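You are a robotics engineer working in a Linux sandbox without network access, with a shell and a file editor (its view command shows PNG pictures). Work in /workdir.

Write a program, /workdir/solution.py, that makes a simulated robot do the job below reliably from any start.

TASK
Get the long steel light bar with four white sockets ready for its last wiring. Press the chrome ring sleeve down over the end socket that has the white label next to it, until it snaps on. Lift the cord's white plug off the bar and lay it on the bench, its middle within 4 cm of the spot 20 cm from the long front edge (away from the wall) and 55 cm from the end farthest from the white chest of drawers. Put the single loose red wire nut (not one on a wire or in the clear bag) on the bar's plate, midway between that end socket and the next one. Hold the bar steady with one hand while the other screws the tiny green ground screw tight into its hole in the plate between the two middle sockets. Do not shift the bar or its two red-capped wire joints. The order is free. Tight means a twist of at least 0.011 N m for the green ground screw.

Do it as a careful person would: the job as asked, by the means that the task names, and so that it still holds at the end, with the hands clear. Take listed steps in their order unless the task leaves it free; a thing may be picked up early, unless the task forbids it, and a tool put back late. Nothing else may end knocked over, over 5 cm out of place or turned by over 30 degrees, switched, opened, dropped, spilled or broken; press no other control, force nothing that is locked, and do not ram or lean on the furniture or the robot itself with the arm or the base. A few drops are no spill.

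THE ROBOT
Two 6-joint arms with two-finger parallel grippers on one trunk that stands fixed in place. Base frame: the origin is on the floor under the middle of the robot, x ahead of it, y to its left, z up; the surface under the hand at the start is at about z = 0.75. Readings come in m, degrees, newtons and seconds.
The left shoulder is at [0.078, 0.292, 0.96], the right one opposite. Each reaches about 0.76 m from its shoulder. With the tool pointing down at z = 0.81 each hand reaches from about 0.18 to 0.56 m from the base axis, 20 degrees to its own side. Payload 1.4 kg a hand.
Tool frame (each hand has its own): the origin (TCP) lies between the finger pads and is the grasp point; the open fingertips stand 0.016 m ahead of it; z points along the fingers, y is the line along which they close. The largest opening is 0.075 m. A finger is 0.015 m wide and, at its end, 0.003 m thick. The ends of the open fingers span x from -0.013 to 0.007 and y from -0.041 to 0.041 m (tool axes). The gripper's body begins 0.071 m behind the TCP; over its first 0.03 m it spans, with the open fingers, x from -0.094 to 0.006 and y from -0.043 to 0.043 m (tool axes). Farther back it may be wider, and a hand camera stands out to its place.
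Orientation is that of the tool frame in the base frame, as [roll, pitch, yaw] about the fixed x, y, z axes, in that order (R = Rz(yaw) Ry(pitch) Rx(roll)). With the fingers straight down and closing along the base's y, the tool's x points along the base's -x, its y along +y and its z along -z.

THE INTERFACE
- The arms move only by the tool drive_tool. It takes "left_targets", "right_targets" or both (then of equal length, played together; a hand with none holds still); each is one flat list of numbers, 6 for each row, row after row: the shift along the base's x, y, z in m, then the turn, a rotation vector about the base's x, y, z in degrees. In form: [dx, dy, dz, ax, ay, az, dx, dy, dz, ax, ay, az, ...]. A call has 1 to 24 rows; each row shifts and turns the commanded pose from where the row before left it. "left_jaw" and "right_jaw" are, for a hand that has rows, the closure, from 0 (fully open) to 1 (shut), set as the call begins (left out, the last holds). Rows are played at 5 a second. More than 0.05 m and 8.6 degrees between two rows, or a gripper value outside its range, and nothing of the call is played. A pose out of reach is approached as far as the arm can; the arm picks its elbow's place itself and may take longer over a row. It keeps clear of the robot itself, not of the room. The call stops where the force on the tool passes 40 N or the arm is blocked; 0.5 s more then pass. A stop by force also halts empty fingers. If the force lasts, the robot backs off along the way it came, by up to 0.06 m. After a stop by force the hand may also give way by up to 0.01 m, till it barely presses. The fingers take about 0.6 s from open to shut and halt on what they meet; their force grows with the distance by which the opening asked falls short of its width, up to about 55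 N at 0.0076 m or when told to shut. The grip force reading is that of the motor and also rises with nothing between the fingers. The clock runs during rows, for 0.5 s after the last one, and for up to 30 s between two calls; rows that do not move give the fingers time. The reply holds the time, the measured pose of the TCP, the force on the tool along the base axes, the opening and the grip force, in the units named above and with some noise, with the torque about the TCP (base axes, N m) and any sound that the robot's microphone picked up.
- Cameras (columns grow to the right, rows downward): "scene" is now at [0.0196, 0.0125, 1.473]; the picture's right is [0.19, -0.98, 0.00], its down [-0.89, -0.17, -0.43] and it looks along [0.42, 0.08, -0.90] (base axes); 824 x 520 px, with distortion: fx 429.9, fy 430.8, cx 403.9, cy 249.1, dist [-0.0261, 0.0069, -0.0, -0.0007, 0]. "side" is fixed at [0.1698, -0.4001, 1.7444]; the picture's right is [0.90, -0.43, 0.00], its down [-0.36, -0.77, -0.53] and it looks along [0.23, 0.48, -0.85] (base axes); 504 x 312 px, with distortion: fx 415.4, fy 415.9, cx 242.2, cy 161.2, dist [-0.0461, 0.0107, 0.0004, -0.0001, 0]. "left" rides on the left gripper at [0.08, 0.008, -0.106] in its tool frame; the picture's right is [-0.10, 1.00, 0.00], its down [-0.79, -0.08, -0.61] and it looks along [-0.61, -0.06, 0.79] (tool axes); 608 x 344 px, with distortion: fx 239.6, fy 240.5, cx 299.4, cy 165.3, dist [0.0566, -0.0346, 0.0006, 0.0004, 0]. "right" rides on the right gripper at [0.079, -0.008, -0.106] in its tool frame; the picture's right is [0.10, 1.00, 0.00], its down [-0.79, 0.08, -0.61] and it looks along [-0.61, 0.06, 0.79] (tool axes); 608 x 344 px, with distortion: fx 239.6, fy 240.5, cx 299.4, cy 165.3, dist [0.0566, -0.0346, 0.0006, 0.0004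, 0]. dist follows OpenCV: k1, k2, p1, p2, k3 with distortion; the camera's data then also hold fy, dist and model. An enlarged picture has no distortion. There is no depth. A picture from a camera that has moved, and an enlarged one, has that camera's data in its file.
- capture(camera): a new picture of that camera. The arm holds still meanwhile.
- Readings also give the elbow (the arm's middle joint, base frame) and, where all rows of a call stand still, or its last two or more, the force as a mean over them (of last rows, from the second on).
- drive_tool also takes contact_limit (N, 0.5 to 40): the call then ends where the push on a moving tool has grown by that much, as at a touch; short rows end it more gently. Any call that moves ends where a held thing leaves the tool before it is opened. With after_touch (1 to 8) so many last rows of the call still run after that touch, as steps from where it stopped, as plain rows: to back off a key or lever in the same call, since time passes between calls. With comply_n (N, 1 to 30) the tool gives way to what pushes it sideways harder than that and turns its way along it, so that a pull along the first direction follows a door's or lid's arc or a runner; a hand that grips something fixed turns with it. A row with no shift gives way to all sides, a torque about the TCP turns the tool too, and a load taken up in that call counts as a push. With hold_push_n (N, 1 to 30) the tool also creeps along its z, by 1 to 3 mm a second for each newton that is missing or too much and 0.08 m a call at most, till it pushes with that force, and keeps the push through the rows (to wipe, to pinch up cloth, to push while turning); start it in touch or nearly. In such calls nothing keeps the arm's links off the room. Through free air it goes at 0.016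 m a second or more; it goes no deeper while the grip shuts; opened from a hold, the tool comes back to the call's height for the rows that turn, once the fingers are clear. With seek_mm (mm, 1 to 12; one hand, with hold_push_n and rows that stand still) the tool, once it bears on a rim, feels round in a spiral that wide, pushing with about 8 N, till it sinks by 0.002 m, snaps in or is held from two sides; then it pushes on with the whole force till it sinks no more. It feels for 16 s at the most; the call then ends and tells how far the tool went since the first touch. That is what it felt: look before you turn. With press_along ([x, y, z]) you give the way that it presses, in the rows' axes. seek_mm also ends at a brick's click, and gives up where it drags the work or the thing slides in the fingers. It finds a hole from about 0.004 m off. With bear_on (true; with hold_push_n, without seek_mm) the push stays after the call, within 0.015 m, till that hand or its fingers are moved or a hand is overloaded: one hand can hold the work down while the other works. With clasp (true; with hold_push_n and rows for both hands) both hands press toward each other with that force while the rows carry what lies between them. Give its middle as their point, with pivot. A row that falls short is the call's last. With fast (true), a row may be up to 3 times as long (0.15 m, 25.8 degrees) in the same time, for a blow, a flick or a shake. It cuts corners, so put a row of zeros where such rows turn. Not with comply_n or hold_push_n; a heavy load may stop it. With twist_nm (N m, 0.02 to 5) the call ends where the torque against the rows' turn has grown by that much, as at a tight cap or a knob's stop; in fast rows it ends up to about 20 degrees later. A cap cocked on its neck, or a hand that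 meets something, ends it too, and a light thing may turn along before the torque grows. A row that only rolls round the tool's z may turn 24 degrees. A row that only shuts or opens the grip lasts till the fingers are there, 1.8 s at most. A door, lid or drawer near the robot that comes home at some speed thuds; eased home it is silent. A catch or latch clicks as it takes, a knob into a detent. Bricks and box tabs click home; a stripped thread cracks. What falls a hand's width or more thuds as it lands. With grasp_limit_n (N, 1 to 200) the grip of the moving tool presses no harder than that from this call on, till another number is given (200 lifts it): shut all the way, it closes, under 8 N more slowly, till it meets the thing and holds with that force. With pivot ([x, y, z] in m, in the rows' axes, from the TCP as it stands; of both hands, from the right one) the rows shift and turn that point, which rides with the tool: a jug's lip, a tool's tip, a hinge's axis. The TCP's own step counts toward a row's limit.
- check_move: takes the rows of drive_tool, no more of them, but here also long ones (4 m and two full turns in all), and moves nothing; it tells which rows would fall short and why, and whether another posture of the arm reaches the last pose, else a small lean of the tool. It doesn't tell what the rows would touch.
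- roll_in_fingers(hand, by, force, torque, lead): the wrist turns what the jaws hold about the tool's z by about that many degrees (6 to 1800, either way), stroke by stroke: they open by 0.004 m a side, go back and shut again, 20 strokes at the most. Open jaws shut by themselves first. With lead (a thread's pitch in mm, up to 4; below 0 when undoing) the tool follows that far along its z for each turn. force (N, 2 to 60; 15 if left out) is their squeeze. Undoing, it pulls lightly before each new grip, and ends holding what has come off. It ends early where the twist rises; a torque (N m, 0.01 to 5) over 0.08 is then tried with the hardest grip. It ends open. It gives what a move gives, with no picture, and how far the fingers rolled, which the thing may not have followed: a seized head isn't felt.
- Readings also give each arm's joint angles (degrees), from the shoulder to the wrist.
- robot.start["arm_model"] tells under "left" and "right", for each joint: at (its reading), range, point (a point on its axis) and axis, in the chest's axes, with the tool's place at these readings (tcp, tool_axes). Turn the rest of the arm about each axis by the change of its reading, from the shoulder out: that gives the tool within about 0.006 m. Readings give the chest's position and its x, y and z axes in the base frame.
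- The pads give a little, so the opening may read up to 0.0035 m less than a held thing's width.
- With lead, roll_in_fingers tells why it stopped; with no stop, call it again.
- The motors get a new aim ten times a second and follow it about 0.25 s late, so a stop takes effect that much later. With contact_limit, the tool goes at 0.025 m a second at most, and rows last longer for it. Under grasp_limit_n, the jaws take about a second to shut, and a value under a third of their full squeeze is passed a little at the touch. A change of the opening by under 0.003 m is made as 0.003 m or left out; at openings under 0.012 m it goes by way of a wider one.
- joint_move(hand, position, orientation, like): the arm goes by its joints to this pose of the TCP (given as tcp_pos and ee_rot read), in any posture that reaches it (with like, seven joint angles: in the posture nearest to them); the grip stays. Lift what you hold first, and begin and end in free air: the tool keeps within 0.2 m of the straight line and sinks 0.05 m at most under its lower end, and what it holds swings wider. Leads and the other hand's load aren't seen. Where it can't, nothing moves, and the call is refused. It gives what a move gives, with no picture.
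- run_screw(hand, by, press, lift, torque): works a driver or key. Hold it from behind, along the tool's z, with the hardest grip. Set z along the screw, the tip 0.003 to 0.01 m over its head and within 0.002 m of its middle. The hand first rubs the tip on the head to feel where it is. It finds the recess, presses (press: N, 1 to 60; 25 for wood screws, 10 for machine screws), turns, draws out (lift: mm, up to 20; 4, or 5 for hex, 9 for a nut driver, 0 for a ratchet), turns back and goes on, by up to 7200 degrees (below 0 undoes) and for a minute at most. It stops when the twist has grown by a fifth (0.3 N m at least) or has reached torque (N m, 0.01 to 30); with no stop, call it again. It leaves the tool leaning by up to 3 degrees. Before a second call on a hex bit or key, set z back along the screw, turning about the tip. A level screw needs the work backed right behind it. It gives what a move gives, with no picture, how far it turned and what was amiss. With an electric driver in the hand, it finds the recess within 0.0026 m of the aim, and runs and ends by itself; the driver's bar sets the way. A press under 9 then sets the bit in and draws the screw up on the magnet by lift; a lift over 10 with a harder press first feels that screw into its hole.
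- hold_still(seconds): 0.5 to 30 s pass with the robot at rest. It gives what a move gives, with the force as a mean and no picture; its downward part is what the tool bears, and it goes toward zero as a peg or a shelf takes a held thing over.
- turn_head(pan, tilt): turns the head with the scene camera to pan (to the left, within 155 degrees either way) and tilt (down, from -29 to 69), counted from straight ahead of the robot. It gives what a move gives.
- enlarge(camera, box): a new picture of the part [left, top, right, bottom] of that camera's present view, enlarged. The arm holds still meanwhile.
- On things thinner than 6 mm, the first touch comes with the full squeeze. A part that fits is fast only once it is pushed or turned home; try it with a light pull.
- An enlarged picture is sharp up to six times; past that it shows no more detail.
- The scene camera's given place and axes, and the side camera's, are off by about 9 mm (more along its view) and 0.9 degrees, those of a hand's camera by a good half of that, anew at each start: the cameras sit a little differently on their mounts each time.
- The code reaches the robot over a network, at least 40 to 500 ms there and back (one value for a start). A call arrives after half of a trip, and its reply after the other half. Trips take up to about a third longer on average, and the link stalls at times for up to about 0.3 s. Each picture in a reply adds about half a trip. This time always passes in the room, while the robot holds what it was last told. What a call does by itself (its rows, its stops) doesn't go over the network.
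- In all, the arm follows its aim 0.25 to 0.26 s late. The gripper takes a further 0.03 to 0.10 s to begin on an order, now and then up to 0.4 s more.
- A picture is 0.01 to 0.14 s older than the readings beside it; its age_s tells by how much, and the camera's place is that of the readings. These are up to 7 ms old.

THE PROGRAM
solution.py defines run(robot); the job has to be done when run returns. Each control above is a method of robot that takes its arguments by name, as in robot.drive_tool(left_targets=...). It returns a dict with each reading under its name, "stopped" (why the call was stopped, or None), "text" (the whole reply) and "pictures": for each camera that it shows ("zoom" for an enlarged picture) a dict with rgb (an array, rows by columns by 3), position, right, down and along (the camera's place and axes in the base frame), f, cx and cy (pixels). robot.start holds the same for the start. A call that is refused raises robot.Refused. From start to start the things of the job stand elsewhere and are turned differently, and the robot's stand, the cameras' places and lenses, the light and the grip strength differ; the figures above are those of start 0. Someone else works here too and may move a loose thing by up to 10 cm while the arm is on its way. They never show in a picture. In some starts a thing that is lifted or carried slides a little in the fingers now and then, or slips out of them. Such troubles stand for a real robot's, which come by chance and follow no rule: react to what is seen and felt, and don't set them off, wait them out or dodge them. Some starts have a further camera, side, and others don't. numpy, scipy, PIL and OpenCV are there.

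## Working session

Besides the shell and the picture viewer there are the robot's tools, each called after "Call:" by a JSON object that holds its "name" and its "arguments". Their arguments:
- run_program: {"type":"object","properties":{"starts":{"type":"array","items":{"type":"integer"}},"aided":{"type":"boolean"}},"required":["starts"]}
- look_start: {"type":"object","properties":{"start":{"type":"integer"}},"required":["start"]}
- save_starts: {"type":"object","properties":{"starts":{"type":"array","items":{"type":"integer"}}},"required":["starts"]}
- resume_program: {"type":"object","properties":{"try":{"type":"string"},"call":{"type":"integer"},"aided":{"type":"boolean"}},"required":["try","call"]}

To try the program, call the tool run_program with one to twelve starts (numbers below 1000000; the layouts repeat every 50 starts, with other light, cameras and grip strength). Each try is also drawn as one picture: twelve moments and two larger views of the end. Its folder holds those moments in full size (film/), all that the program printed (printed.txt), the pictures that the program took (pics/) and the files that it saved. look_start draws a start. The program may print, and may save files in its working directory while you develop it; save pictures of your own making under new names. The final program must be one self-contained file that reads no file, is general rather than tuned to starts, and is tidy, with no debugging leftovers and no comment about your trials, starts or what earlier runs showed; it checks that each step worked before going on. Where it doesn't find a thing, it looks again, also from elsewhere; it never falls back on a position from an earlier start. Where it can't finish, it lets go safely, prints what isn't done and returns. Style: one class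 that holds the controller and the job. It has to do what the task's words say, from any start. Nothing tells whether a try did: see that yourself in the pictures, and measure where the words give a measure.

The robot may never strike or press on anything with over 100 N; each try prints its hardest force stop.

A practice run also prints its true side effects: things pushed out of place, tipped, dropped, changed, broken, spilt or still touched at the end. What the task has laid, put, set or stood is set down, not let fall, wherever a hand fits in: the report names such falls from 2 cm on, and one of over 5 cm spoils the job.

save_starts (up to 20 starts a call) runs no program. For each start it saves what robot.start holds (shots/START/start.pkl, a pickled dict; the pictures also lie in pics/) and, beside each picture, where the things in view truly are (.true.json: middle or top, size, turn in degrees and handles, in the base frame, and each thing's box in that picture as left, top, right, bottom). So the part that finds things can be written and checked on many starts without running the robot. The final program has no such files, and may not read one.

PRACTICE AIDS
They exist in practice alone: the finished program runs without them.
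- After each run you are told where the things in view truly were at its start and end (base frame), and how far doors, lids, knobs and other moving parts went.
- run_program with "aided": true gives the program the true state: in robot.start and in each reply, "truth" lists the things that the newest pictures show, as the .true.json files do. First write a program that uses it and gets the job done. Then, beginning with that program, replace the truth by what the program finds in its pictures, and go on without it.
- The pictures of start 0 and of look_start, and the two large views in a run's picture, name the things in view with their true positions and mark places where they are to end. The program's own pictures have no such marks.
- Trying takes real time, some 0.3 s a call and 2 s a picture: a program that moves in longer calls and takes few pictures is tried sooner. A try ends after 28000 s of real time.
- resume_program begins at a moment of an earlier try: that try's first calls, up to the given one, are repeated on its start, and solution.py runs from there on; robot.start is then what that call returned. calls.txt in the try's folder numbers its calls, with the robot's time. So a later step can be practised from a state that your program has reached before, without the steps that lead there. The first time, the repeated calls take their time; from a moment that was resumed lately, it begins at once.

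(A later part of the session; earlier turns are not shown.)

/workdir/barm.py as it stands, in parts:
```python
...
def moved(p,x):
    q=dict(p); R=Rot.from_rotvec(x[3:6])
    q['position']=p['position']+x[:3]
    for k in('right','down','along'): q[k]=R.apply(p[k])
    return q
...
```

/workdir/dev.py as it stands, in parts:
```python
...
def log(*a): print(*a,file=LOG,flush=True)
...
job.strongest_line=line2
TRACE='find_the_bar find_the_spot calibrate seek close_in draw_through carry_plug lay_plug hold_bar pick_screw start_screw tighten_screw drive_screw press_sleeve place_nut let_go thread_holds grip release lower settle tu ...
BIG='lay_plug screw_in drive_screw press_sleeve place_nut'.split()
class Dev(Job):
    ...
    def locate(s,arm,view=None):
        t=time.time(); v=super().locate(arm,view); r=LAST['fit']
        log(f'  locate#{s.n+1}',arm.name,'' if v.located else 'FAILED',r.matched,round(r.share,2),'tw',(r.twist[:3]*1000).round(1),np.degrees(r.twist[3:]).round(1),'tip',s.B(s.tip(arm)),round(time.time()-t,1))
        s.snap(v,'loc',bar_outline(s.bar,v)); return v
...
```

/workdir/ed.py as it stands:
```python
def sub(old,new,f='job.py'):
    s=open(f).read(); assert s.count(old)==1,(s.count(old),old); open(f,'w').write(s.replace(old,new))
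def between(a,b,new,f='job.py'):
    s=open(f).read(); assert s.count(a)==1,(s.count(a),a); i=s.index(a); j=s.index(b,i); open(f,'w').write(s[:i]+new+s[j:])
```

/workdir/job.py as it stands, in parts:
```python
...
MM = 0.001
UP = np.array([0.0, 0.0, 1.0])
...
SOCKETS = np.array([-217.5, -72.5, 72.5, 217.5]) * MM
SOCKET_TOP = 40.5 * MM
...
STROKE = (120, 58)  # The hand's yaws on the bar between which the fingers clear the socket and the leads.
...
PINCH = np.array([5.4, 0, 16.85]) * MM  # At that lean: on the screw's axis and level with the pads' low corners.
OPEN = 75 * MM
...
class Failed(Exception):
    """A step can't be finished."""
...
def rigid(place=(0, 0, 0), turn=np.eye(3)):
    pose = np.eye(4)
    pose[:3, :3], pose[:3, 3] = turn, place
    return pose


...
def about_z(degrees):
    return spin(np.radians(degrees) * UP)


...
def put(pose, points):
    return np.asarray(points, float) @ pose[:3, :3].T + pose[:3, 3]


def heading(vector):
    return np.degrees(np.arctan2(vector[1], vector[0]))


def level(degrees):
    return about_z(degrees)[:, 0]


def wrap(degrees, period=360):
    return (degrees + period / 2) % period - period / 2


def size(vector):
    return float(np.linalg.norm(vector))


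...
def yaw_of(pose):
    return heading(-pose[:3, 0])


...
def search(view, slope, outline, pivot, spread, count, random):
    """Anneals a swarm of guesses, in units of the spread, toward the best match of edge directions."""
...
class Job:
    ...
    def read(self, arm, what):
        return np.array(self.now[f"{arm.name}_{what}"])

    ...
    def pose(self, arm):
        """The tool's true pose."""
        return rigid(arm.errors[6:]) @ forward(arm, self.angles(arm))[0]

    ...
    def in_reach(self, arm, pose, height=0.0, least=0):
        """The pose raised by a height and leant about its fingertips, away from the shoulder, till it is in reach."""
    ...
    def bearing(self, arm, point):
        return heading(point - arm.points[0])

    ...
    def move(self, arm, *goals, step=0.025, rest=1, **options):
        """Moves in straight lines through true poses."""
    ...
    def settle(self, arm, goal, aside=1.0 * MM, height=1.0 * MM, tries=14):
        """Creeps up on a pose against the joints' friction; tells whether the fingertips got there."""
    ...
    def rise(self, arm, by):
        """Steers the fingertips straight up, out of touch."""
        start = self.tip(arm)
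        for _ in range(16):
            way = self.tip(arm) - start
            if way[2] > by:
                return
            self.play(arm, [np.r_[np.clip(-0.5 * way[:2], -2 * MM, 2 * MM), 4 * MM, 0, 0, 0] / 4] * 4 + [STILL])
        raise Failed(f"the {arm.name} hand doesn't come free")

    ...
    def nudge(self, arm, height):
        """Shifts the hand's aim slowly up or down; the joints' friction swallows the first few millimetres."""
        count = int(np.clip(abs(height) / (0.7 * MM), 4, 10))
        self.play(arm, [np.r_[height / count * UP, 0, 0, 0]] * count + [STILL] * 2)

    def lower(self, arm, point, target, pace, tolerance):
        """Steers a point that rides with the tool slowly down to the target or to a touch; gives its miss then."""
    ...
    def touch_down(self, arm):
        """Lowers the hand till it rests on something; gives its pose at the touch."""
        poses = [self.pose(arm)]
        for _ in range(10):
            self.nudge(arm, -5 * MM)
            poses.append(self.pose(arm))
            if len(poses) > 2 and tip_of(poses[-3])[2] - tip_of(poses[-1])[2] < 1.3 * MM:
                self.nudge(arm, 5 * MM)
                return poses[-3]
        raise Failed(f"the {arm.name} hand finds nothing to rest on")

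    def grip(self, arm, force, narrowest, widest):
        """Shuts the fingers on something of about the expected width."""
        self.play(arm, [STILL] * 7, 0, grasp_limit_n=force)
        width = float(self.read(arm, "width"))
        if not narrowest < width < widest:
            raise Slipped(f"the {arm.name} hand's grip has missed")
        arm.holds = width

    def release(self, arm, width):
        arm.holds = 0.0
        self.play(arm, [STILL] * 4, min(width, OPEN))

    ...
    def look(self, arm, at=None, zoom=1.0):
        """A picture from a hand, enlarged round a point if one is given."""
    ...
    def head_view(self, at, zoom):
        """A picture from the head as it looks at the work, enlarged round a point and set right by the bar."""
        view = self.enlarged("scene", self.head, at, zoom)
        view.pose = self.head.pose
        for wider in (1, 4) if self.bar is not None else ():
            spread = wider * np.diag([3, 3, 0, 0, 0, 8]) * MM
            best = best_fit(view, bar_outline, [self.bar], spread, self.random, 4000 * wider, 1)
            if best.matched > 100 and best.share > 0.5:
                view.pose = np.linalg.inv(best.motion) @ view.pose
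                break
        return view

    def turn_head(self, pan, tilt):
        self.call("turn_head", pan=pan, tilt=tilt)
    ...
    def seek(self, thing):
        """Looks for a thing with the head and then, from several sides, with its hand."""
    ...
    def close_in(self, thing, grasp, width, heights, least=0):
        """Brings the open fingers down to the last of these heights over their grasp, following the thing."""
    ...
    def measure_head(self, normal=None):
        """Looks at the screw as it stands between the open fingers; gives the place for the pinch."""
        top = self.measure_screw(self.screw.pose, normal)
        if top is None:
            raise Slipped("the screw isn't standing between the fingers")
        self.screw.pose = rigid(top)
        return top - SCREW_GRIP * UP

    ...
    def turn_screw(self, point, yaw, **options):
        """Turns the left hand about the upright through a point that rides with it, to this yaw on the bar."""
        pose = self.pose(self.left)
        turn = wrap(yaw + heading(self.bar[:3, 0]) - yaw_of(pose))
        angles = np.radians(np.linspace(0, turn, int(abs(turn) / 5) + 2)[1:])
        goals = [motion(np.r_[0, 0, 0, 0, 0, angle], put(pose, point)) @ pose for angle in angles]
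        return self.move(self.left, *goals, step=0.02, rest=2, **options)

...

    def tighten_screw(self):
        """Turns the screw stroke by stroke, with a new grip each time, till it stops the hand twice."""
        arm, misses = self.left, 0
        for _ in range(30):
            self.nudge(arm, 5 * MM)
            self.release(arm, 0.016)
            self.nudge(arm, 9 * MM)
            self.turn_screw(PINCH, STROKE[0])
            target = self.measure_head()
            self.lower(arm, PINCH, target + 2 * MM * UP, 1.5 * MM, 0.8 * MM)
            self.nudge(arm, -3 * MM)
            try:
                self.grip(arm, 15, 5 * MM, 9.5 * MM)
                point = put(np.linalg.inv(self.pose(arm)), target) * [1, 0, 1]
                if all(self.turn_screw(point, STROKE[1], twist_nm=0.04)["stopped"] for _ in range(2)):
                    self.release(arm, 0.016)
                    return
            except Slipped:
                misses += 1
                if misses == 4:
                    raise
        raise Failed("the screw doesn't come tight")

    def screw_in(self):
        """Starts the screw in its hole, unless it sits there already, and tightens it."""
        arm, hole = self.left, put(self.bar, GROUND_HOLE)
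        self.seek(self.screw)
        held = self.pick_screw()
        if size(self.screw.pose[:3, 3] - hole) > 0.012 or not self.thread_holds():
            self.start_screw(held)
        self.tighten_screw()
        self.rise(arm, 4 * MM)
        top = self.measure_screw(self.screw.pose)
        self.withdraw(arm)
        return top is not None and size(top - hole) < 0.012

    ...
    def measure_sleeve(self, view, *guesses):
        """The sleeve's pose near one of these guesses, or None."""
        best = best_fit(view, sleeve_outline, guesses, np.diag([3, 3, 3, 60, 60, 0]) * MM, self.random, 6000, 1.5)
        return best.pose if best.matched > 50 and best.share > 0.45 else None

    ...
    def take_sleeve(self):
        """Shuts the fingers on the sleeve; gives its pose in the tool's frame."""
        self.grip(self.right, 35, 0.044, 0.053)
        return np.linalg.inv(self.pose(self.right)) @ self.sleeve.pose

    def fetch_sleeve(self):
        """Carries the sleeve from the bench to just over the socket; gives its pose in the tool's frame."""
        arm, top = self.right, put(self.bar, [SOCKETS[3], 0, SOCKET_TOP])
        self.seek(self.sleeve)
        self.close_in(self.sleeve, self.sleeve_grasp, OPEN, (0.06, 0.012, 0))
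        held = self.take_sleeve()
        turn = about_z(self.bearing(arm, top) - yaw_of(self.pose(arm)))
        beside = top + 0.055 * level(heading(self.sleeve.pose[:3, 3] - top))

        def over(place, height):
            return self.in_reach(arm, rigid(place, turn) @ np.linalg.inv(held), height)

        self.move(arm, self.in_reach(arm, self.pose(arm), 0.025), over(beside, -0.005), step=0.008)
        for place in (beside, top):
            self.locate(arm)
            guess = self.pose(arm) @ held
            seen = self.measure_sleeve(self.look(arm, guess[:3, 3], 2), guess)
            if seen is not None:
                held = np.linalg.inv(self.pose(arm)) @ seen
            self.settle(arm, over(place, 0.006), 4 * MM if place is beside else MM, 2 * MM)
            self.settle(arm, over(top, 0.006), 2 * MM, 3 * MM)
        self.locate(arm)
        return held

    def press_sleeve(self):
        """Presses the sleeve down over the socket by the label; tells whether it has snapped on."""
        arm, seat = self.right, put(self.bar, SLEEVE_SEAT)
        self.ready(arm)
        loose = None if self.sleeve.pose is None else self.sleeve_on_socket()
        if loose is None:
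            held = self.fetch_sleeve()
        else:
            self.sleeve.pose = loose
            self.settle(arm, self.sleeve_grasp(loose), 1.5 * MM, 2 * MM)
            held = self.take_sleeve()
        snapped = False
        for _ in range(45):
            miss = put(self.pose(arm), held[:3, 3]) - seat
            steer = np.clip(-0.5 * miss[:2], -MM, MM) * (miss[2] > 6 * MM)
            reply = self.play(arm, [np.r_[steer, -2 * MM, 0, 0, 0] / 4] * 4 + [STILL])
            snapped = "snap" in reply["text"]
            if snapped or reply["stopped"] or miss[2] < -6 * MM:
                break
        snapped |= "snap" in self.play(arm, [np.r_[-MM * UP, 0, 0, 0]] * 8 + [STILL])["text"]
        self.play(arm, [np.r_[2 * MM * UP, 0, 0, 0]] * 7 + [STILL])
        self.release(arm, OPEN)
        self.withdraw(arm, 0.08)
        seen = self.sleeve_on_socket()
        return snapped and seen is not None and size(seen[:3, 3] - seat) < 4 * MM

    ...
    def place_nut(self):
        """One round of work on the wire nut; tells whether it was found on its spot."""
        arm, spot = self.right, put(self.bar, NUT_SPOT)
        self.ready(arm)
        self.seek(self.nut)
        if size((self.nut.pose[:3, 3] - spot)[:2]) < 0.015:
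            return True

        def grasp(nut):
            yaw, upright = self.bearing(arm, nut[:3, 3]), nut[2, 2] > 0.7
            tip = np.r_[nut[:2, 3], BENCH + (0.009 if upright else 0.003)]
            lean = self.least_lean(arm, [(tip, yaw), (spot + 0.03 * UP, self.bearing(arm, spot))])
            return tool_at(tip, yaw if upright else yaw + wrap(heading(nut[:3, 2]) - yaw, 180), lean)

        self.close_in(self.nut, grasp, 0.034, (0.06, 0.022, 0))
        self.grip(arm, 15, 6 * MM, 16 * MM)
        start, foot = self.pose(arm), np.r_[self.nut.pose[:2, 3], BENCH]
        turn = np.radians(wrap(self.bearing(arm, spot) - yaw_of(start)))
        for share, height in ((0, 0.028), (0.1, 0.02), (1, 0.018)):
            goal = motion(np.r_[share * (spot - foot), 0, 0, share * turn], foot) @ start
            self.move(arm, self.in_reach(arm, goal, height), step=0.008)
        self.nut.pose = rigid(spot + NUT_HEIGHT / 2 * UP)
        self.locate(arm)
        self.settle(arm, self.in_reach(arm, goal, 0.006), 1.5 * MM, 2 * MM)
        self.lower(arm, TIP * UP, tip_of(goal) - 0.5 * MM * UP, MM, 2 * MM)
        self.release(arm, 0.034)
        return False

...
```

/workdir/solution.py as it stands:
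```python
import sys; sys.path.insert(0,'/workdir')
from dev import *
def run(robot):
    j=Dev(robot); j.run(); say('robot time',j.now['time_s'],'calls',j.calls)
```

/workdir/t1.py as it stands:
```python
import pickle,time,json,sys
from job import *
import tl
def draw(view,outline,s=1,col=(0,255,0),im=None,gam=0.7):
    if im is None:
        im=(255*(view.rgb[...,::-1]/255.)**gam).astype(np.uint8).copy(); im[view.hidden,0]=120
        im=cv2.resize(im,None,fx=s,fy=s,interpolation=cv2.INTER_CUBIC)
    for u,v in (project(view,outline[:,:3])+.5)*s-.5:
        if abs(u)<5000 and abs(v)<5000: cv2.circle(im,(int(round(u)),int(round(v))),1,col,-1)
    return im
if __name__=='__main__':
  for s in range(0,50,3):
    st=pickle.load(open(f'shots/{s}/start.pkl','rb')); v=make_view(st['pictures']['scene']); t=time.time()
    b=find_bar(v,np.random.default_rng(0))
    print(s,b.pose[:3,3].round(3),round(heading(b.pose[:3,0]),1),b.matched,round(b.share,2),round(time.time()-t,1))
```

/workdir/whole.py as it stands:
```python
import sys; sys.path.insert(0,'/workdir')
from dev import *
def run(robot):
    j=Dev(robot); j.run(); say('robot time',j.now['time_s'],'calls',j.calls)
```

```bash
cd /workdir; grep -h "fit#.* bar " runs/047_*/log.txt runs/048_*/log.txt | python -c "
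import sys,re,numpy as np
R=[]
for l in sys.stdin:
    m=re.search(r'bar (\d+) ([\d.]+) \[(.*?)\]',l); v=np.array(m[3].split(),float)
    if v[2]==0: R.append(np.r_[int(m[1]),float(m[2]),v[:2]])
R=np.array(R); d=np.hypot(R[:,2],R[:,3]); print(len(R),np.percentile(d,[50,75,90,95,99]).round(1)); print(R[d>4.5])
"
python - <<'E'
from ed import *
between('    def tighten_screw(self):','    def screw_in(self):','''    def tighten_screw(self):
        """Turns the screw stroke by stroke, with a new grip each time, till it stops the hand as a stroke begins."""
        arm, misses = self.left, 0
        for _ in range(30):
            self.nudge(arm, 5 * MM)
            self.release(arm, 0.016)
            self.nudge(arm, 9 * MM)
            self.turn_screw(PINCH, STROKE[0])
            target = self.measure_head()
            self.lower(arm, PINCH, target + 2 * MM * UP, 1.5 * MM, 0.8 * MM)
            self.nudge(arm, -3 * MM)
            try:
                self.grip(arm, 15, 5 * MM, 9.5 * MM)
                start = self.pose(arm)
                point = put(np.linalg.inv(start), target) * [1, 0, 1]
                stopped = all(self.turn_screw(point, STROKE[1], twist_nm=0.04)["stopped"] for _ in range(2))
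                if stopped and wrap(yaw_of(start) - yaw_of(self.pose(arm))) < 24:
                    self.release(arm, 0.016)
                    return
            except Slipped:
                misses += 1
                if misses == 4:
                    raise
        raise Failed("the screw doesn't come tight")

''')
sub('''        for _ in range(10):
            target = self.measure_head(UP)''','''        for _ in range(16):
            target = self.measure_head(UP)''')
between('    def fetch_sleeve(self):','    def press_sleeve(self):','''    def sleeve_in_hand(self, held):
        """The pose of the held sleeve in the tool's frame, as it is seen now."""
        self.locate(self.right)
        guess = self.pose(self.right) @ held
        seen = self.measure_sleeve(self.look(self.right, guess[:3, 3], 2), guess)
        return held if seen is None else np.linalg.inv(self.pose(self.right)) @ seen

    def fetch_sleeve(self):
        """Carries the sleeve from the bench and slips it over the socket; gives its pose in the tool's frame."""
        arm, top = self.right, put(self.bar, [SOCKETS[3], 0, SOCKET_TOP])
        self.seek(self.sleeve)
        self.close_in(self.sleeve, self.sleeve_grasp, OPEN, (0.06, 0.012, 0))
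        held = self.take_sleeve()
        turn = about_z(self.bearing(arm, top) - yaw_of(self.pose(arm)))
        beside = top + 0.06 * level(heading(self.sleeve.pose[:3, 3] - top))

        def over(place, height):
            return self.in_reach(arm, rigid(place, turn) @ np.linalg.inv(held), height)

        self.move(arm, self.in_reach(arm, self.pose(arm), 0.025), over(beside, 0), step=0.008)
        held = self.sleeve_in_hand(held)
        for place in (beside, (beside + top) / 2, top):
            self.settle(arm, over(place, 0.017), 5 * MM, 3 * MM)
        for _ in range(3):
            held = self.sleeve_in_hand(held)
            self.settle(arm, over(top, 0.007), 1.5 * MM, 2 * MM)
            self.locate(arm)
            if self.lower(arm, held[:3, 3], top - 0.01 * UP, 2 * MM, 2 * MM)[2] < 4 * MM:
                return held
            self.rise(arm, 0.012)
        raise Failed("the sleeve doesn't go over the socket")

''')
sub("((0, 0.028), (0.1, 0.02), (1, 0.018))","((0, 0.03), (0.1, 0.026), (1, 0.025))")
sub('''            if best.matched > 100 and best.share > 0.5:
                view.pose = np.linalg.inv(best.motion) @ view.pose
                break
''','''            if best.matched > 100 and best.share > 0.5:
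                if size(best.twist[:3]) > 8 * MM:  # More than the head's play: the bar itself has been moved.
                    self.bar = best.pose
                view.pose = self.bar @ np.linalg.inv(best.pose) @ view.pose
                break
''')
E
sed -i "s/fetch_sleeve sleeve_on_socket'/fetch_sleeve sleeve_on_socket'/" dev.py; python -c "import job"; grep -n "locate" runs/04[78]_*/log.txt | grep FAILED | grep -v start45 | cut -c1-170
```

```text
351 [ 9.2 27.3 27.4 27.4 27.5]
[[ 2.90e+01  5.90e-01  4.00e-01 -7.30e+00]
 [ 1.80e+01  2.80e-01 -1.30e+00 -1.42e+01]
 [ 4.57e+02  7.70e-01 -1.00e+00 -5.20e+00]
 [ 4.40e+02  7.40e-01 -1.00e+00 -5.30e+00]
 [ 2.40e+02  6.60e-01 -1.20e+00 -5.60e+00]
 [ 2.20e+01  3.40e-01  9.00e-01 -9.40e+00]
 [ 2.00e+01  3.00e-01  2.90e+00 -1.05e+01]
 [ 2.50e+01  4.10e-01  1.40e+00 -7.00e+00]
 [ 2.30e+01  3.20e-01  3.00e+00 -1.31e+01]
 [ 4.61e+02  7.70e-01 -1.90e+00 -5.10e+00]
 [ 4.57e+02  7.70e-01 -2.00e+00 -5.20e+00]
 [ 3.13e+02  7.10e-01 -1.80e+00 -5.70e+00]
 [ 3.20e+01  4.30e-01 -2.10e+00 -4.10e+00]
 [ 3.22e+02  7.10e-01  0.00e+00 -4.70e+00]
 [ 4.32e+02  7.20e-01 -1.90e+00 -5.60e+00]
 [ 4.37e+02  7.30e-01 -1.90e+00 -5.50e+00]
 [ 3.14e+02  7.10e-01 -1.90e+00 -6.00e+00]
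 [ 1.80e+01  4.50e-01 -2.00e-01 -1.06e+01]
 [ 1.80e+01  4.50e-01 -1.00e-01 -1.11e+01]
 [ 3.47e+02  5.80e-01 -2.20e+00  4.00e+00]
 [ 1.30e+01  3.50e-01  8.00e-01 -1.04e+01]
 [ 1.20e+01  3.20e-01  9.00e-01 -1.08e+01]
 [ 2.40e+01  3.40e-01  2.00e+00 -4.30e+00]
 [ 2.50e+01  3.30e-01  2.60e+00 -6.80e+00]
 [ 1.60e+01  3.40e-01  7.00e-01 -7.70e+00]
 [ 1.20e+01  2.10e-01 -1.00e+00 -1.37e+01]
 [ 1.00e+01  3.20e-01  4.00e-01 -9.40e+00]
 [ 1.10e+01  3.40e-01  6.00e-01 -1.05e+01]
 [ 2.10e+01  3.80e-01 -1.30e+00 -9.10e+00]
 [ 1.80e+01  3.30e-01 -5.00e-01 -1.07e+01]
 [ 2.10e+01  3.90e-01  9.00e-01 -8.00e+00]
 [ 1.60e+01  2.40e-01 -9.00e-01 -1.27e+01]
 [ 4.00e+01  1.40e-01  2.10e+00 -8.80e+00]
 [ 1.72e+02  7.30e-01 -2.61e+01 -8.40e+00]
 [ 1.48e+02  3.00e-01  5.60e+00 -7.30e+00]
 [ 3.50e+02  7.50e-01 -2.62e+01 -8.00e+00]
 [ 1.57e+02  2.60e-01  9.40e+00 -6.60e+00]
 [ 3.76e+02  6.30e-01 -2.62e+01 -7.50e+00]
 [ 8.00e+01  2.60e-01  9.00e-01 -1.13e+01]
 [ 2.13e+02  7.30e-01 -2.61e+01 -8.40e+00]
 [ 1.17e+02  2.20e-01  7.00e+00 -4.40e+00]
 [ 3.66e+02  7.40e-01 -2.63e+01 -7.90e+00]
 [ 1.66e+02  2.80e-01  8.60e+00 -6.40e+00]
 [ 3.79e+02  6.30e-01 -2.62e+01 -7.50e+00]
 [ 5.50e+01  1.80e-01  5.00e+00 -1.25e+01]
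 [ 2.14e+02  7.40e-01 -2.61e+01 -8.40e+00]
 [ 1.22e+02  2.30e-01  6.70e+00 -4.40e+00]
 [ 3.71e+02  7.50e-01 -2.63e+01 -7.90e+00]
 [ 1.57e+02  2.60e-01  9.20e+00 -6.70e+00]
 [ 3.89e+02  6.50e-01 -2.63e+01 -7.50e+00]
 [ 6.70e+01  2.20e-01  5.80e+00 -1.31e+01]
 [ 2.14e+02  7.40e-01 -2.61e+01 -8.40e+00]
 [ 1.25e+02  2.40e-01  6.70e+00 -4.30e+00]
 [ 3.72e+02  7.60e-01 -2.62e+01 -7.90e+00]
 [ 1.56e+02  2.60e-01  9.40e+00 -6.90e+00]
 [ 3.90e+02  6.50e-01 -2.63e+01 -7.50e+00]
 [ 5.80e+01  1.90e-01  4.70e+00 -1.26e+01]
 [ 2.17e+02  7.50e-01 -2.61e+01 -8.40e+00]
 [ 1.20e+02  2.30e-01  6.70e+00 -4.40e+00]
 [ 3.66e+02  7.40e-01 -2.62e+01 -7.90e+00]
 [ 6.40e+01  2.10e-01  1.50e+00 -1.14e+01]
 [ 2.12e+02  7.30e-01 -2.61e+01 -8.40e+00]
 [ 1.18e+02  2.20e-01  7.30e+00 -4.90e+00]
 [ 3.72e+02  7.60e-01 -2.62e+01 -7.90e+00]
 [ 1.60e+02  2.70e-01  9.20e+00 -6.10e+00]
 [ 3.88e+02  6.50e-01 -2.63e+01 -7.40e+00]
 [ 6.20e+01  2.00e-01  1.90e+00 -1.03e+01]
 [ 2.15e+02  7.40e-01 -2.61e+01 -8.40e+00]
 [ 9.60e+01  1.80e-01  7.30e+00 -4.10e+00]
 [ 3.68e+02  7.50e-01 -2.62e+01 -7.90e+00]
 [ 1.54e+02  2.60e-01  7.20e+00 -5.40e+00]
 [ 3.93e+02  6.60e-01 -2.64e+01 -7.50e+00]
 [ 6.60e+01  2.20e-01  5.80e+00 -1.17e+01]
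 [ 2.16e+02  7.40e-01 -2.61e+01 -8.40e+00]
 [ 1.24e+02  2.40e-01  7.50e+00 -4.10e+00]
 [ 3.70e+02  7.50e-01 -2.63e+01 -7.90e+00]
 [ 1.65e+02  2.80e-01  9.50e+00 -7.30e+00]
 [ 3.87e+02  6.50e-01 -2.62e+01 -7.50e+00]
 [ 7.20e+01  2.40e-01  5.60e+00 -1.35e+01]
 [ 2.18e+02  7.50e-01 -2.61e+01 -8.40e+00]
 [ 1.01e+02  1.90e-01  7.20e+00 -4.00e+00]
 [ 3.74e+02  7.60e-01 -2.62e+01 -7.90e+00]
 [ 6.10e+01  2.00e-01  5.50e+00 -1.20e+01]
 [ 2.16e+02  7.40e-01 -2.61e+01 -8.40e+00]
 [ 1.07e+02  2.00e-01  6.70e+00 -4.10e+00]
 [ 3.76e+02  7.60e-01 -2.63e+01 -7.90e+00]
 [ 7.40e+01  2.40e-01  5.40e+00 -1.15e+01]
 [ 2.15e+02  7.40e-01 -2.61e+01 -8.40e+00]
 [ 1.09e+02  2.10e-01  6.60e+00 -4.20e+00]
 [ 3.73e+02  7.60e-01 -2.63e+01 -8.00e+00]
 [ 1.44e+02  2.40e-01  6.90e+00 -5.60e+00]
 [ 3.89e+02  6.50e-01 -2.64e+01 -7.50e+00]
 [ 6.00e+00  1.70e-01  2.30e+00 -7.30e+00]
 [ 2.20e+01  1.90e-01  3.92e+01 -2.65e+01]
 [ 1.60e+02  2.70e-01  9.20e+00 -6.00e+00]
 [ 3.83e+02  6.40e-01 -2.63e+01 -7.60e+00]
 [ 7.00e+01  2.30e-01  9.00e-01 -1.17e+01]
 [ 2.14e+02  7.40e-01 -2.61e+01 -8.40e+00]
 [ 1.17e+02  2.20e-01  6.60e+00 -4.50e+00]
 [ 3.74e+02  7.60e-01 -2.63e+01 -7.90e+00]
 [ 1.38e+02  2.30e-01  9.30e+00 -6.60e+00]
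 [ 3.91e+02  6.50e-01 -2.63e+01 -7.40e+00]
 [ 5.40e+01  1.80e-01  4.60e+00 -1.25e+01]
 [ 2.16e+02  7.40e-01 -2.61e+01 -8.40e+00]
 [ 1.11e+02  2.10e-01  6.80e+00 -4.10e+00]
 [ 3.74e+02  7.60e-01 -2.62e+01 -7.90e+00]
 [ 1.50e+02  2.50e-01  9.40e+00 -6.40e+00]
 [ 3.88e+02  6.50e-01 -2.63e+01 -7.40e+00]
 [ 7.00e+01  2.30e-01  6.00e-01 -1.15e+01]
 [ 2.15e+02  7.40e-01 -2.61e+01 -8.40e+00]
 [ 1.06e+02  2.00e-01  6.20e+00 -3.80e+00]
 [ 3.76e+02  7.60e-01 -2.63e+01 -7.90e+00]
 [ 1.52e+02  2.50e-01  9.10e+00 -5.60e+00]
 [ 3.91e+02  6.50e-01 -2.63e+01 -7.50e+00]
 [ 6.40e+01  2.10e-01  5.00e-01 -1.10e+01]
 [ 2.16e+02  7.40e-01 -2.61e+01 -8.40e+00]
 [ 1.21e+02  2.30e-01  6.80e+00 -4.40e+00]
 [ 3.76e+02  7.60e-01 -2.63e+01 -7.90e+00]
 [ 1.61e+02  2.70e-01  8.10e+00 -5.90e+00]
 [ 3.87e+02  6.50e-01 -2.63e+01 -7.50e+00]
 [ 6.40e+01  2.10e-01  5.40e+00 -1.15e+01]
 [ 2.13e+02  7.30e-01 -2.61e+01 -8.40e+00]
 [ 1.20e+02  2.30e-01  5.80e+00 -5.20e+00]
 [ 3.73e+02  7.60e-01 -2.62e+01 -7.90e+00]
 [ 1.55e+02  2.60e-01  9.10e+00 -5.50e+00]
 [ 3.84e+02  6.40e-01 -2.63e+01 -7.40e+00]
 [ 7.20e+01  2.40e-01  5.70e+00 -1.15e+01]
 [ 2.15e+02  7.40e-01 -2.61e+01 -8.40e+00]
 [ 1.12e+02  2.10e-01  7.00e+00 -4.40e+00]
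 [ 3.67e+02  7.50e-01 -2.62e+01 -7.90e+00]
 [ 1.63e+02  2.70e-01  9.30e+00 -5.60e+00]
 [ 3.86e+02  6.50e-01 -2.63e+01 -7.50e+00]
 [ 7.20e+01  2.40e-01  3.40e+00 -1.12e+01]
 [ 2.19e+02  7.60e-01 -2.61e+01 -8.40e+00]
 [ 1.17e+02  2.20e-01  6.30e+00 -3.30e+00]
 [ 3.70e+02  7.50e-01 -2.62e+01 -7.90e+00]
 [ 1.82e+02  3.00e-01  9.60e+00 -7.00e+00]
 [ 3.88e+02  6.50e-01 -2.63e+01 -7.40e+00]
 [ 5.10e+01  1.70e-01  4.80e+00 -1.23e+01]
 [ 2.16e+02  7.40e-01 -2.61e+01 -8.40e+00]
 [ 1.16e+02  2.20e-01  6.20e+00 -4.50e+00]
 [ 3.74e+02  7.60e-01 -2.62e+01 -7.90e+00]
 [ 6.50e+01  2.10e-01  6.00e-01 -1.17e+01]
 [ 2.11e+02  7.30e-01 -2.61e+01 -8.40e+00]
 [ 1.15e+02  2.20e-01  6.80e+00 -4.50e+00]
 [ 3.71e+02  7.50e-01 -2.63e+01 -8.00e+00]
 [ 1.54e+02  2.60e-01  9.30e+00 -7.20e+00]
 [ 3.88e+02  6.50e-01 -2.63e+01 -7.50e+00]
 [ 1.28e+02  2.10e-01  5.90e+00 -5.00e+00]
 [ 4.46e+02  7.50e-01 -2.62e+01 -8.20e+00]
 [ 4.30e+01  2.20e-01  5.00e+00 -1.24e+01]
 [ 1.42e+02  7.40e-01 -2.61e+01 -8.50e+00]
 [ 4.90e+01  2.50e-01  6.10e+00 -1.25e+01]
 [ 1.38e+02  7.20e-01 -2.61e+01 -8.50e+00]
 [ 3.90e+01  2.00e-01  7.00e-01 -1.23e+01]
 [ 1.44e+02  7.50e-01 -2.60e+01 -8.50e+00]
 [ 4.80e+01  2.50e-01  1.20e+00 -1.29e+01]
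 [ 1.43e+02  7.40e-01 -2.60e+01 -8.50e+00]
 [ 4.90e+01  2.60e-01  6.00e-01 -1.11e+01]
 [ 1.38e+02  7.20e-01 -2.60e+01 -8.50e+00]
 [ 5.10e+01  2.60e-01  5.30e+00 -1.05e+01]
 [ 1.40e+02  7.30e-01 -2.60e+01 -8.50e+00]
 [ 5.60e+01  2.80e-01  5.20e+00 -1.18e+01]
 [ 1.43e+02  7.40e-01 -2.61e+01 -8.50e+00]
 [ 4.50e+01  2.40e-01  1.70e+00 -1.10e+01]
 [ 1.42e+02  7.40e-01 -2.60e+01 -8.50e+00]
 [ 4.20e+01  2.20e-01  2.00e+00 -1.23e+01]
 [ 1.40e+02  7.30e-01 -2.61e+01 -8.50e+00]
 [ 4.40e+01  2.30e-01  2.40e+00 -1.25e+01]
 [ 1.46e+02  7.60e-01 -2.61e+01 -8.50e+00]
 [ 4.30e+01  2.20e-01  1.40e+00 -1.42e+01]
 [ 1.41e+02  7.30e-01 -2.61e+01 -8.50e+00]
 [ 5.00e+01  2.60e-01  6.00e-01 -1.12e+01]
 [ 1.44e+02  7.50e-01 -2.61e+01 -8.50e+00]
 [ 4.70e+01  2.40e-01  6.00e-01 -1.26e+01]
 [ 1.39e+02  7.20e-01 -2.60e+01 -8.50e+00]
 [ 5.40e+01  2.70e-01  5.30e+00 -1.09e+01]
 [ 1.40e+02  7.30e-01 -2.60e+01 -8.50e+00]
 [ 4.50e+01  2.30e-01  3.50e+00 -1.08e+01]
 [ 1.39e+02  7.20e-01 -2.60e+01 -8.50e+00]
 [ 4.90e+01  2.40e-01  2.90e+00 -1.43e+01]
 [ 1.42e+02  7.40e-01 -2.61e+01 -8.50e+00]
 [ 4.80e+01  2.50e-01  1.40e+00 -1.29e+01]
 [ 1.39e+02  7.20e-01 -2.61e+01 -8.50e+00]
 [ 5.70e+01  3.00e-01  2.30e+00 -1.12e+01]
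 [ 1.42e+02  7.40e-01 -2.60e+01 -8.50e+00]
 [ 5.10e+01  2.60e-01  6.00e-01 -1.22e+01]
 [ 1.42e+02  7.40e-01 -2.61e+01 -8.50e+00]
 [ 4.80e+01  2.50e-01  8.00e-01 -1.20e+01]
 [ 1.41e+02  7.30e-01 -2.60e+01 -8.50e+00]
 [ 4.50e+01  2.30e-01  2.30e+00 -1.28e+01]
 [ 1.44e+02  7.50e-01 -2.60e+01 -8.50e+00]
 [ 5.10e+01  2.60e-01  8.00e-01 -1.23e+01]
 [ 1.42e+02  7.40e-01 -2.60e+01 -8.50e+00]
 [ 3.80e+01  2.20e-01  2.10e+00 -1.09e+01]
 [ 1.36e+02  7.10e-01 -2.61e+01 -8.50e+00]
 [ 4.00e+01  2.20e-01  2.00e+00 -1.13e+01]
 [ 1.42e+02  7.40e-01 -2.61e+01 -8.50e+00]
 [ 4.90e+01  2.50e-01  8.00e-01 -1.16e+01]
 [ 1.39e+02  7.20e-01 -2.60e+01 -8.50e+00]
 [ 4.10e+01  2.20e-01  1.90e+00 -1.11e+01]
 [ 1.41e+02  7.30e-01 -2.61e+01 -8.50e+00]
 [ 4.90e+01  2.60e-01  1.90e+00 -1.28e+01]
 [ 1.38e+02  7.20e-01 -2.61e+01 -8.50e+00]
 [ 5.00e+01  2.60e-01  2.50e+00 -1.11e+01]
 [ 1.42e+02  7.40e-01 -2.61e+01 -8.50e+00]
 [ 3.70e+01  2.10e-01  3.00e+00 -1.12e+01]
 [ 1.40e+02  7.30e-01 -2.61e+01 -8.40e+00]
 [ 4.70e+01  2.50e-01  1.90e+00 -1.21e+01]
 [ 1.42e+02  7.40e-01 -2.61e+01 -8.50e+00]
 [ 4.80e+01  2.50e-01  2.00e+00 -1.24e+01]
 [ 1.41e+02  7.30e-01 -2.61e+01 -8.50e+00]
 [ 4.20e+01  2.20e-01  2.20e+00 -1.15e+01]
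 [ 1.42e+02  7.40e-01 -2.61e+01 -8.50e+00]
 [ 4.70e+01  2.40e-01  5.40e+00 -1.24e+01]
 [ 1.41e+02  7.30e-01 -2.61e+01 -8.50e+00]
 [ 4.90e+01  2.60e-01  2.00e+00 -1.28e+01]
 [ 1.37e+02  7.10e-01 -2.61e+01 -8.50e+00]]
runs/047_start10/log.txt:298:  locate#63 right FAILED 185 0.41 tw [ 1.  -0.  -0.2] [0.1 0.4 0. ] tip [219.   -0.6  50. ] 1.9
runs/047_start17/log.txt:325:  locate#70 right FAILED 104 0.39 tw [-0.4  1.4  0.4] [-0.2  0.6 -0.2] tip [ 154.1 -184.9   62. ] 2.2
runs/047_start17/log.txt:328:  locate#72 right FAILED 103 0.39 tw [ 2.5  0.4 -3.6] [-0.3  0.2  0.5] tip [ 151.9 -183.1   33.3] 2.1
runs/047_start23/log.txt:327:  locate#72 right FAILED 155 0.4 tw [-1.1  1.5  1.1] [ 0.2  0.6 -0.2] tip [ 146.5 -152.2   63. ] 2.4
runs/047_start40/log.txt:336:  locate#75 right FAILED 97 0.41 tw [2.7 2.7 5.1] [-0.2 -0.7  0.3] tip [ 166.2 -224.5   32.6] 2.1
runs/048_start16/log.txt:320:  locate#71 right FAILED 94 0.22 tw [-30.5  -9.9 -23.7] [-2.6  5.4  0.7] tip [ 195.1 -153.2   64.9] 3.5
runs/048_start16/log.txt:323:  locate#73 right FAILED 92 0.25 tw [-32.   -7.  -26.5] [-2.   4.6 -0. ] tip [ 192.  -153.    30.8] 3.3
runs/048_start18/log.txt:296:  locate#64 right FAILED 177 0.38 tw [-0.1 -0.4  1.4] [ 0.1  0.6 -0.1] tip [219.1  -0.1  51.8] 3.9
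runs/048_start18/log.txt:299:  locate#66 right FAILED 155 0.33 tw [-0.5 -0.5  0.7] [ 0.1  0.2 -0.1] tip [218.   -0.5  51.5] 3.1
runs/048_start22/log.txt:315:  locate#71 right FAILED 106 0.34 tw [ 3.2  1.5 -5.8] [0.4 0.2 0. ] tip [ 180.5 -168.4   63.8] 3.3
runs/048_start22/log.txt:318:  locate#73 right FAILED 85 0.28 tw [-2.7 -2.4 -0.9] [ 0.   0.7 -0.3] tip [ 179.3 -169.9   33.1] 3.6
runs/048_start26/log.txt:310:  locate#71 right FAILED 117 0.4 tw [ 2.4 -1.1 -1.4] [ 0.2  0.  -0. ] tip [ 179.  -167.3   30.5] 3.6
```

```bash
cd /workdir
cat > t26.py <<'E'
import sys,re,glob
for d in sorted(glob.glob(f'runs/{int(sys.argv[1]):03d}_*')):
    L=open(d+'/log.txt').read().split('\n'); out=''; on=False
    for l in L:
        if l.startswith('> tighten_screw'): on=True
        if l.startswith('< tighten_screw'): on=False; out+=' END'
        if on and l.startswith('< turn_screw'):
            if 'stopped' in l: out+='S%s(%s)'%(re.search(r'row (\d+)',l)[1],re.search(r'yaw (-?\d+)',l)[1])
            elif re.search(r'w 1[4-7]\.',l): out+='|'
            else: out+='.'
    n=lambda k:sum(l.startswith(k) for l in L)
    stops=[l.split('|')[0].strip()[3:70] for l in L if l.startswith('  !!') and 'torque grew' not in l and 'None' not in l.split('|')[0]]
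    print(d[5:],out.count('|'),out[-60:],'holes',n('> set_on_hole'),'picks',n('> pick_screw'),'letgo',n('> let_go'),'locfail',sum('FAILED' in l for l in L),'raised',sum('RAISED' in l for l in L),stops or '')
E
cp whole.py solution.py
```

```text
(no output)
```

Call:
{"name": "run_program", "arguments": {"starts": [45,14,15,128,229,330,432,533,635,736,837,938], "aided": true}}

```text
start 45: the program ran to its end; ended at 3356 s after 1802 calls; force stops 0; side effects: none; picture: runs/049_start45/film.png
truly, at the start (base frame, m): fourth lampholder middle [0.579, -0.097, 0.767], turned to 0.0 degrees (shut -2.0, open 2.0); extension cord plug middle [0.556, 0.012, 0.76], turned -121.0 degrees; bench top top [0.51, -0.06, 0.75], turned -90.0 degrees; spare wire nut middle [0.36, -0.078, 0.762], turned -51.0 degrees; light bar last gap top [0.564, -0.026, 0.752], turned -84.0 degrees; vanity light bar middle [0.557, 0.119, 0.76], turned -84.0 degrees; wire nut middle [0.478, 0.118, 0.757], turned -127.0 degrees; wire nut middle [0.468, 0.094, 0.757], turned -152.0 degrees; second lampholder middle [0.549, 0.192, 0.767], turned to 0.0 degrees (shut -2.0, open 2.0); first lampholder middle [0.535, 0.336, 0.767], turned to 0.0 degrees (shut -2.0, open 2.0); live cord tail middle [0.497, 0.051, 0.753]; white lead middle [0.544, 0.066, 0.78]; neutral cord tail middle [0.481, 0.035, 0.753]; black lead middle [0.551, 0.062, 0.784]; third lampholder middle [0.564, 0.047, 0.767], turned to 0.0 degrees (shut -2.0, open 2.0); split cord end middle [0.488, -0.012, 0.752], turned -90.0 degrees
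truly, at the end (base frame, m): fourth lampholder middle [0.582, -0.098, 0.767], turned to 0.0 degrees (shut -2.0, open 2.0); extension cord plug middle [0.333, 0.233, 0.758], turned 151.0 degrees; bench top top [0.51, -0.06, 0.75], turned -90.0 degrees; spare wire nut middle [0.576, -0.024, 0.764], turned -40.0 degrees; light bar last gap top [0.567, -0.026, 0.752], turned -85.0 degrees; vanity light bar middle [0.562, 0.119, 0.76], turned -85.0 degrees; globe bulb middle [0.523, 0.501, 0.791], turned -92.0 degrees; blister pack lid middle [0.559, 0.471, 0.812], turned -2.0 degrees; globe bulb middle [0.559, 0.441, 0.791], turned 88.0 degrees; bulb blister pack middle [0.559, 0.471, 0.771], turned -2.0 degrees; plug-in lampholder middle [0.54, -0.595, 0.803], turned -90.0 degrees; first lampholder middle [0.542, 0.336, 0.767], turned to 0.0 degrees (shut -2.0, open 2.0); battery cap middle [0.624, -0.477, 0.759], turned 99.0 degrees; outlet tester middle [0.628, -0.391, 0.763], turned -107.0 degrees; voltage pen middle [0.635, -0.55, 0.759], turned 99.0 degrees; second lampholder middle [0.555, 0.191, 0.767], turned to 0.0 degrees (shut -2.0, open 2.0)
truly, parts that move: fourth lampholder turns from -2 (shut) to 2 (open) degrees: 0 at the start, 0 to 0 on the way, 0 at the end; second lampholder turns from -2 (shut) to 2 (open) degrees: 0 at the start, 0 to 0 on the way, 0 at the end; first lampholder turns from -2 (shut) to 2 (open) degrees: 0 at the start, 0 to 0 on the way, 0 at the end; third lampholder turns from -2 (shut) to 2 (open) degrees: 0 at the start, 0 to 0 on the way, 0 at the end; dimmer knob turns from -135 (shut) to 135 (open) degrees: 135 at the start, 135 to 135 on the way, 135 at the end
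< lay_plug @4-43 False 135s
< lay_plug @43-74 False 100s
< lay_plug @74-82 True 24s
< screw_in @101-770 RAISED Failed("the screw doesn't come tight")
< screw_in @776-1192 RAISED Slipped("the left hand's grip has missed")
< screw_in @1197-1294 RAISED Slipped('the left hand has lost its hold')
< drive_screw @82-1297 RAISED Failed('the left hand has lost its hold')
< screw_in @1320-1683 True 729s
< drive_screw @1302-1688 True 758s
< press_sleeve @1688-1752 True 89s
< place_nut @1752-1792 False 60s
< place_nut @1792-1802 True 12s
robot time 3355.7 calls 1802

start 14: the program ran to its end; ended at 2522 s after 1300 calls; force stops 0; side effects: none; picture: runs/049_start14/film.png
truly, at the start (base frame, m): fourth lampholder middle [0.529, -0.097, 0.767], turned to 0.0 degrees (shut -2.0, open 2.0); extension cord plug middle [0.506, 0.012, 0.76], turned -121.0 degrees; bench top top [0.46, -0.06, 0.75], turned -90.0 degrees; spare wire nut middle [0.309, -0.033, 0.762], turned 172.0 degrees; light bar last gap top [0.514, -0.026, 0.752], turned -84.0 degrees; vanity light bar middle [0.507, 0.119, 0.76], turned -84.0 degrees; wire nut middle [0.428, 0.118, 0.757], turned -127.0 degrees; wire nut middle [0.418, 0.094, 0.757], turned -152.0 degrees; plug-in lampholder middle [0.49, -0.595, 0.803], turned -90.0 degrees; second lampholder middle [0.499, 0.192, 0.767], turned to 0.0 degrees (shut -2.0, open 2.0); white lead middle [0.494, 0.066, 0.78]; black lead middle [0.501, 0.062, 0.784]; live cord tail middle [0.447, 0.051, 0.753]; neutral cord tail middle [0.431, 0.035, 0.753]; reset button middle [0.48, -0.634, 0.792], slid to -0.0 (shut 0.0, open 0.003); test button middle [0.5, -0.634, 0.792], slid to -0.0 (shut 0.0, open 0.003)
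truly, at the end (base frame, m): fourth lampholder middle [0.527, -0.097, 0.767], turned to -0.0 degrees (shut -2.0, open 2.0); extension cord plug middle [0.306, 0.248, 0.758], turned 150.0 degrees; bench top top [0.46, -0.06, 0.75], turned -90.0 degrees; spare wire nut middle [0.516, -0.025, 0.764], turned 135.0 degrees; light bar last gap top [0.51, -0.026, 0.752], turned -83.0 degrees; vanity light bar middle [0.501, 0.118, 0.76], turned -83.0 degrees; globe bulb middle [0.473, 0.501, 0.791], turned -92.0 degrees; blister pack lid middle [0.509, 0.471, 0.812], turned -2.0 degrees; globe bulb middle [0.509, 0.441, 0.791], turned 88.0 degrees; bulb blister pack middle [0.509, 0.471, 0.771], turned -2.0 degrees; first lampholder middle [0.474, 0.334, 0.767], turned to -0.0 degrees (shut -2.0, open 2.0); plug-in lampholder middle [0.49, -0.595, 0.803], turned -90.0 degrees; battery cap middle [0.574, -0.477, 0.759], turned 99.0 degrees; outlet tester middle [0.578, -0.391, 0.763], turned -107.0 degrees; power block switch middle [0.49, -0.692, 0.794], turned to -12.0 degrees (shut -12.0, open 12.0); voltage pen middle [0.585, -0.55, 0.759], turned 99.0 degrees
truly, parts that move: fourth lampholder turns from -2 (shut) to 2 (open) degrees: 0 at the start, 0 to 0 on the way, -0 at the end; second lampholder turns from -2 (shut) to 2 (open) degrees: 0 at the start, 0 to 0 on the way, -0 at the end; reset button slides from 0 (shut) to 3 (open) mm: -0 at the start, -0 to -0 on the way, -0 at the end; test button slides from 0 (shut) to 3 (open) mm: -0 at the start, -0 to -0 on the way, -0 at the end; power block switch turns from -12 (shut) to 12 (open) degrees: -12 at the start, -12 to -12 on the way, -12 at the end; first lampholder turns from -2 (shut) to 2 (open) degrees: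 0 at the start, 0 to 0 on the way, -0 at the end; third lampholder turns from -2 (shut) to 2 (open) degrees: 0 at the start, 0 to 0 on the way, -0 at the end
< lay_plug @5-39 False 135s
< lay_plug @39-75 False 95s
< lay_plug @75-82 True 20s
< screw_in @101-564 RAISED Slipped('the left hand has lost its hold')
< screw_in @571-960 RAISED Slipped('the left hand has lost its hold')
< screw_in @966-1179 True 404s
< drive_screw @82-1185 True 2593s
< press_sleeve @1185-1255 True 111s
< place_nut @1255-1292 False 58s
< place_nut @1292-1300 True 10s
robot time 2521.7 calls 1300

start 15: the program ran to its end; ended at 1509 s after 765 calls; force stops 0; side effects: none; picture: runs/049_start15/film.png
truly, at the start (base frame, m): fourth lampholder middle [0.529, -0.147, 0.767], turned to 0.0 degrees (shut -2.0, open 2.0); extension cord plug middle [0.506, -0.038, 0.76], turned -121.0 degrees; bench top top [0.46, -0.11, 0.75], turned -90.0 degrees; spare wire nut middle [0.295, -0.128, 0.762], turned -44.0 degrees; light bar last gap top [0.514, -0.076, 0.752], turned -84.0 degrees; vanity light bar middle [0.507, 0.069, 0.76], turned -84.0 degrees; wire nut middle [0.418, 0.044, 0.757], turned -152.0 degrees; wire nut middle [0.428, 0.068, 0.757], turned -127.0 degrees; white wire splice middle [0.423, 0.035, 0.757], turned -152.0 degrees; neutral cord tail middle [0.431, -0.015, 0.753]; live cord tail middle [0.447, 0.001, 0.753]; white lead middle [0.494, 0.016, 0.78]; black lead middle [0.501, 0.012, 0.784]; second lampholder middle [0.499, 0.142, 0.767], turned to 0.0 degrees (shut -2.0, open 2.0); split cord end middle [0.438, -0.062, 0.752], turned -90.0 degrees; extension cord middle [0.442, -0.062, 0.754]
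truly, at the end (base frame, m): fourth lampholder middle [0.531, -0.143, 0.767], turned to -0.0 degrees (shut -2.0, open 2.0); extension cord plug middle [0.476, 0.117, 0.761], turned -108.0 degrees; bench top top [0.46, -0.11, 0.75], turned -90.0 degrees; spare wire nut middle [0.52, -0.073, 0.764], turned -50.0 degrees; light bar last gap top [0.515, -0.072, 0.752], turned -83.0 degrees; vanity light bar middle [0.505, 0.073, 0.76], turned -83.0 degrees; globe bulb middle [0.473, 0.451, 0.791], turned -92.0 degrees; blister pack lid middle [0.509, 0.421, 0.812], turned -2.0 degrees; globe bulb middle [0.509, 0.391, 0.791], turned 88.0 degrees; bulb blister pack middle [0.509, 0.421, 0.771], turned -2.0 degrees; first lampholder middle [0.48, 0.289, 0.767], turned to 0.0 degrees (shut -2.0, open 2.0); outlet tester middle [0.578, -0.441, 0.763], turned -107.0 degrees; battery cap middle [0.574, -0.527, 0.759], turned 99.0 degrees; desk lamp swivel middle [0.676, 0.502, 1.062], turned to 0.0 degrees (shut -60.0, open 60.0); voltage pen middle [0.585, -0.6, 0.759], turned 99.0 degrees; desk lamp arm middle [0.655, 0.374, 1.119], turned to -0.0 degrees (shut 0.0, open 40.0)
truly, parts that move: fourth lampholder turns from -2 (shut) to 2 (open) degrees: 0 at the start, 0 to 0 on the way, -0 at the end; second lampholder turns from -2 (shut) to 2 (open) degrees: 0 at the start, 0 to 0.3 on the way, 0.3 at the end; first lampholder turns from -2 (shut) to 2 (open) degrees: 0 at the start, 0 to 0 on the way, 0 at the end; reset button slides from 0 (shut) to 3 (open) mm: -0 at the start, -0 to -0 on the way, -0 at the end; test button slides from 0 (shut) to 3 (open) mm: -0 at the start, -0 to -0 on the way, -0 at the end; desk lamp swivel turns from -60 (shut) to 60 (open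) degrees: 0 at the start, 0 to 0 on the way, 0 at the end; third lampholder turns from -2 (shut) to 2 (open) degrees: 0 at the start, 0 to 0 on the way, 0 at the end; desk lamp arm turns from 0 (shut) to 40 (open) degrees: -0 at the start, -0 to -0 on the way, -0 at the end
< lay_plug @5-41 False 189s
< lay_plug @41-67 RAISED Failed('the left hand is held up')
< lay_plug @70-92 RAISED Failed('the left hand is held up')
< lay_plug @95-125 RAISED Failed('the left hand is held up')
< lay_plug @128-148 RAISED Failed('the left hand is held up')
< lay_plug @151-170 RAISED Failed('the left hand is held up')
< lay_plug @173-193 RAISED Failed('the left hand is held up')
The plug isn't laid on its spot: the left hand is held up.
< screw_in @217-653 True 1378s
< drive_screw @196-659 True 1430s
< press_sleeve @659-721 True 107s
< place_nut @721-757 False 54s
< place_nut @757-765 True 9s
robot time 1508.5 calls 765

start 128: the program ran to its end; ended at 2650 s after 1232 calls; force stops 0; side effects: none; picture: runs/049_start128/film.png
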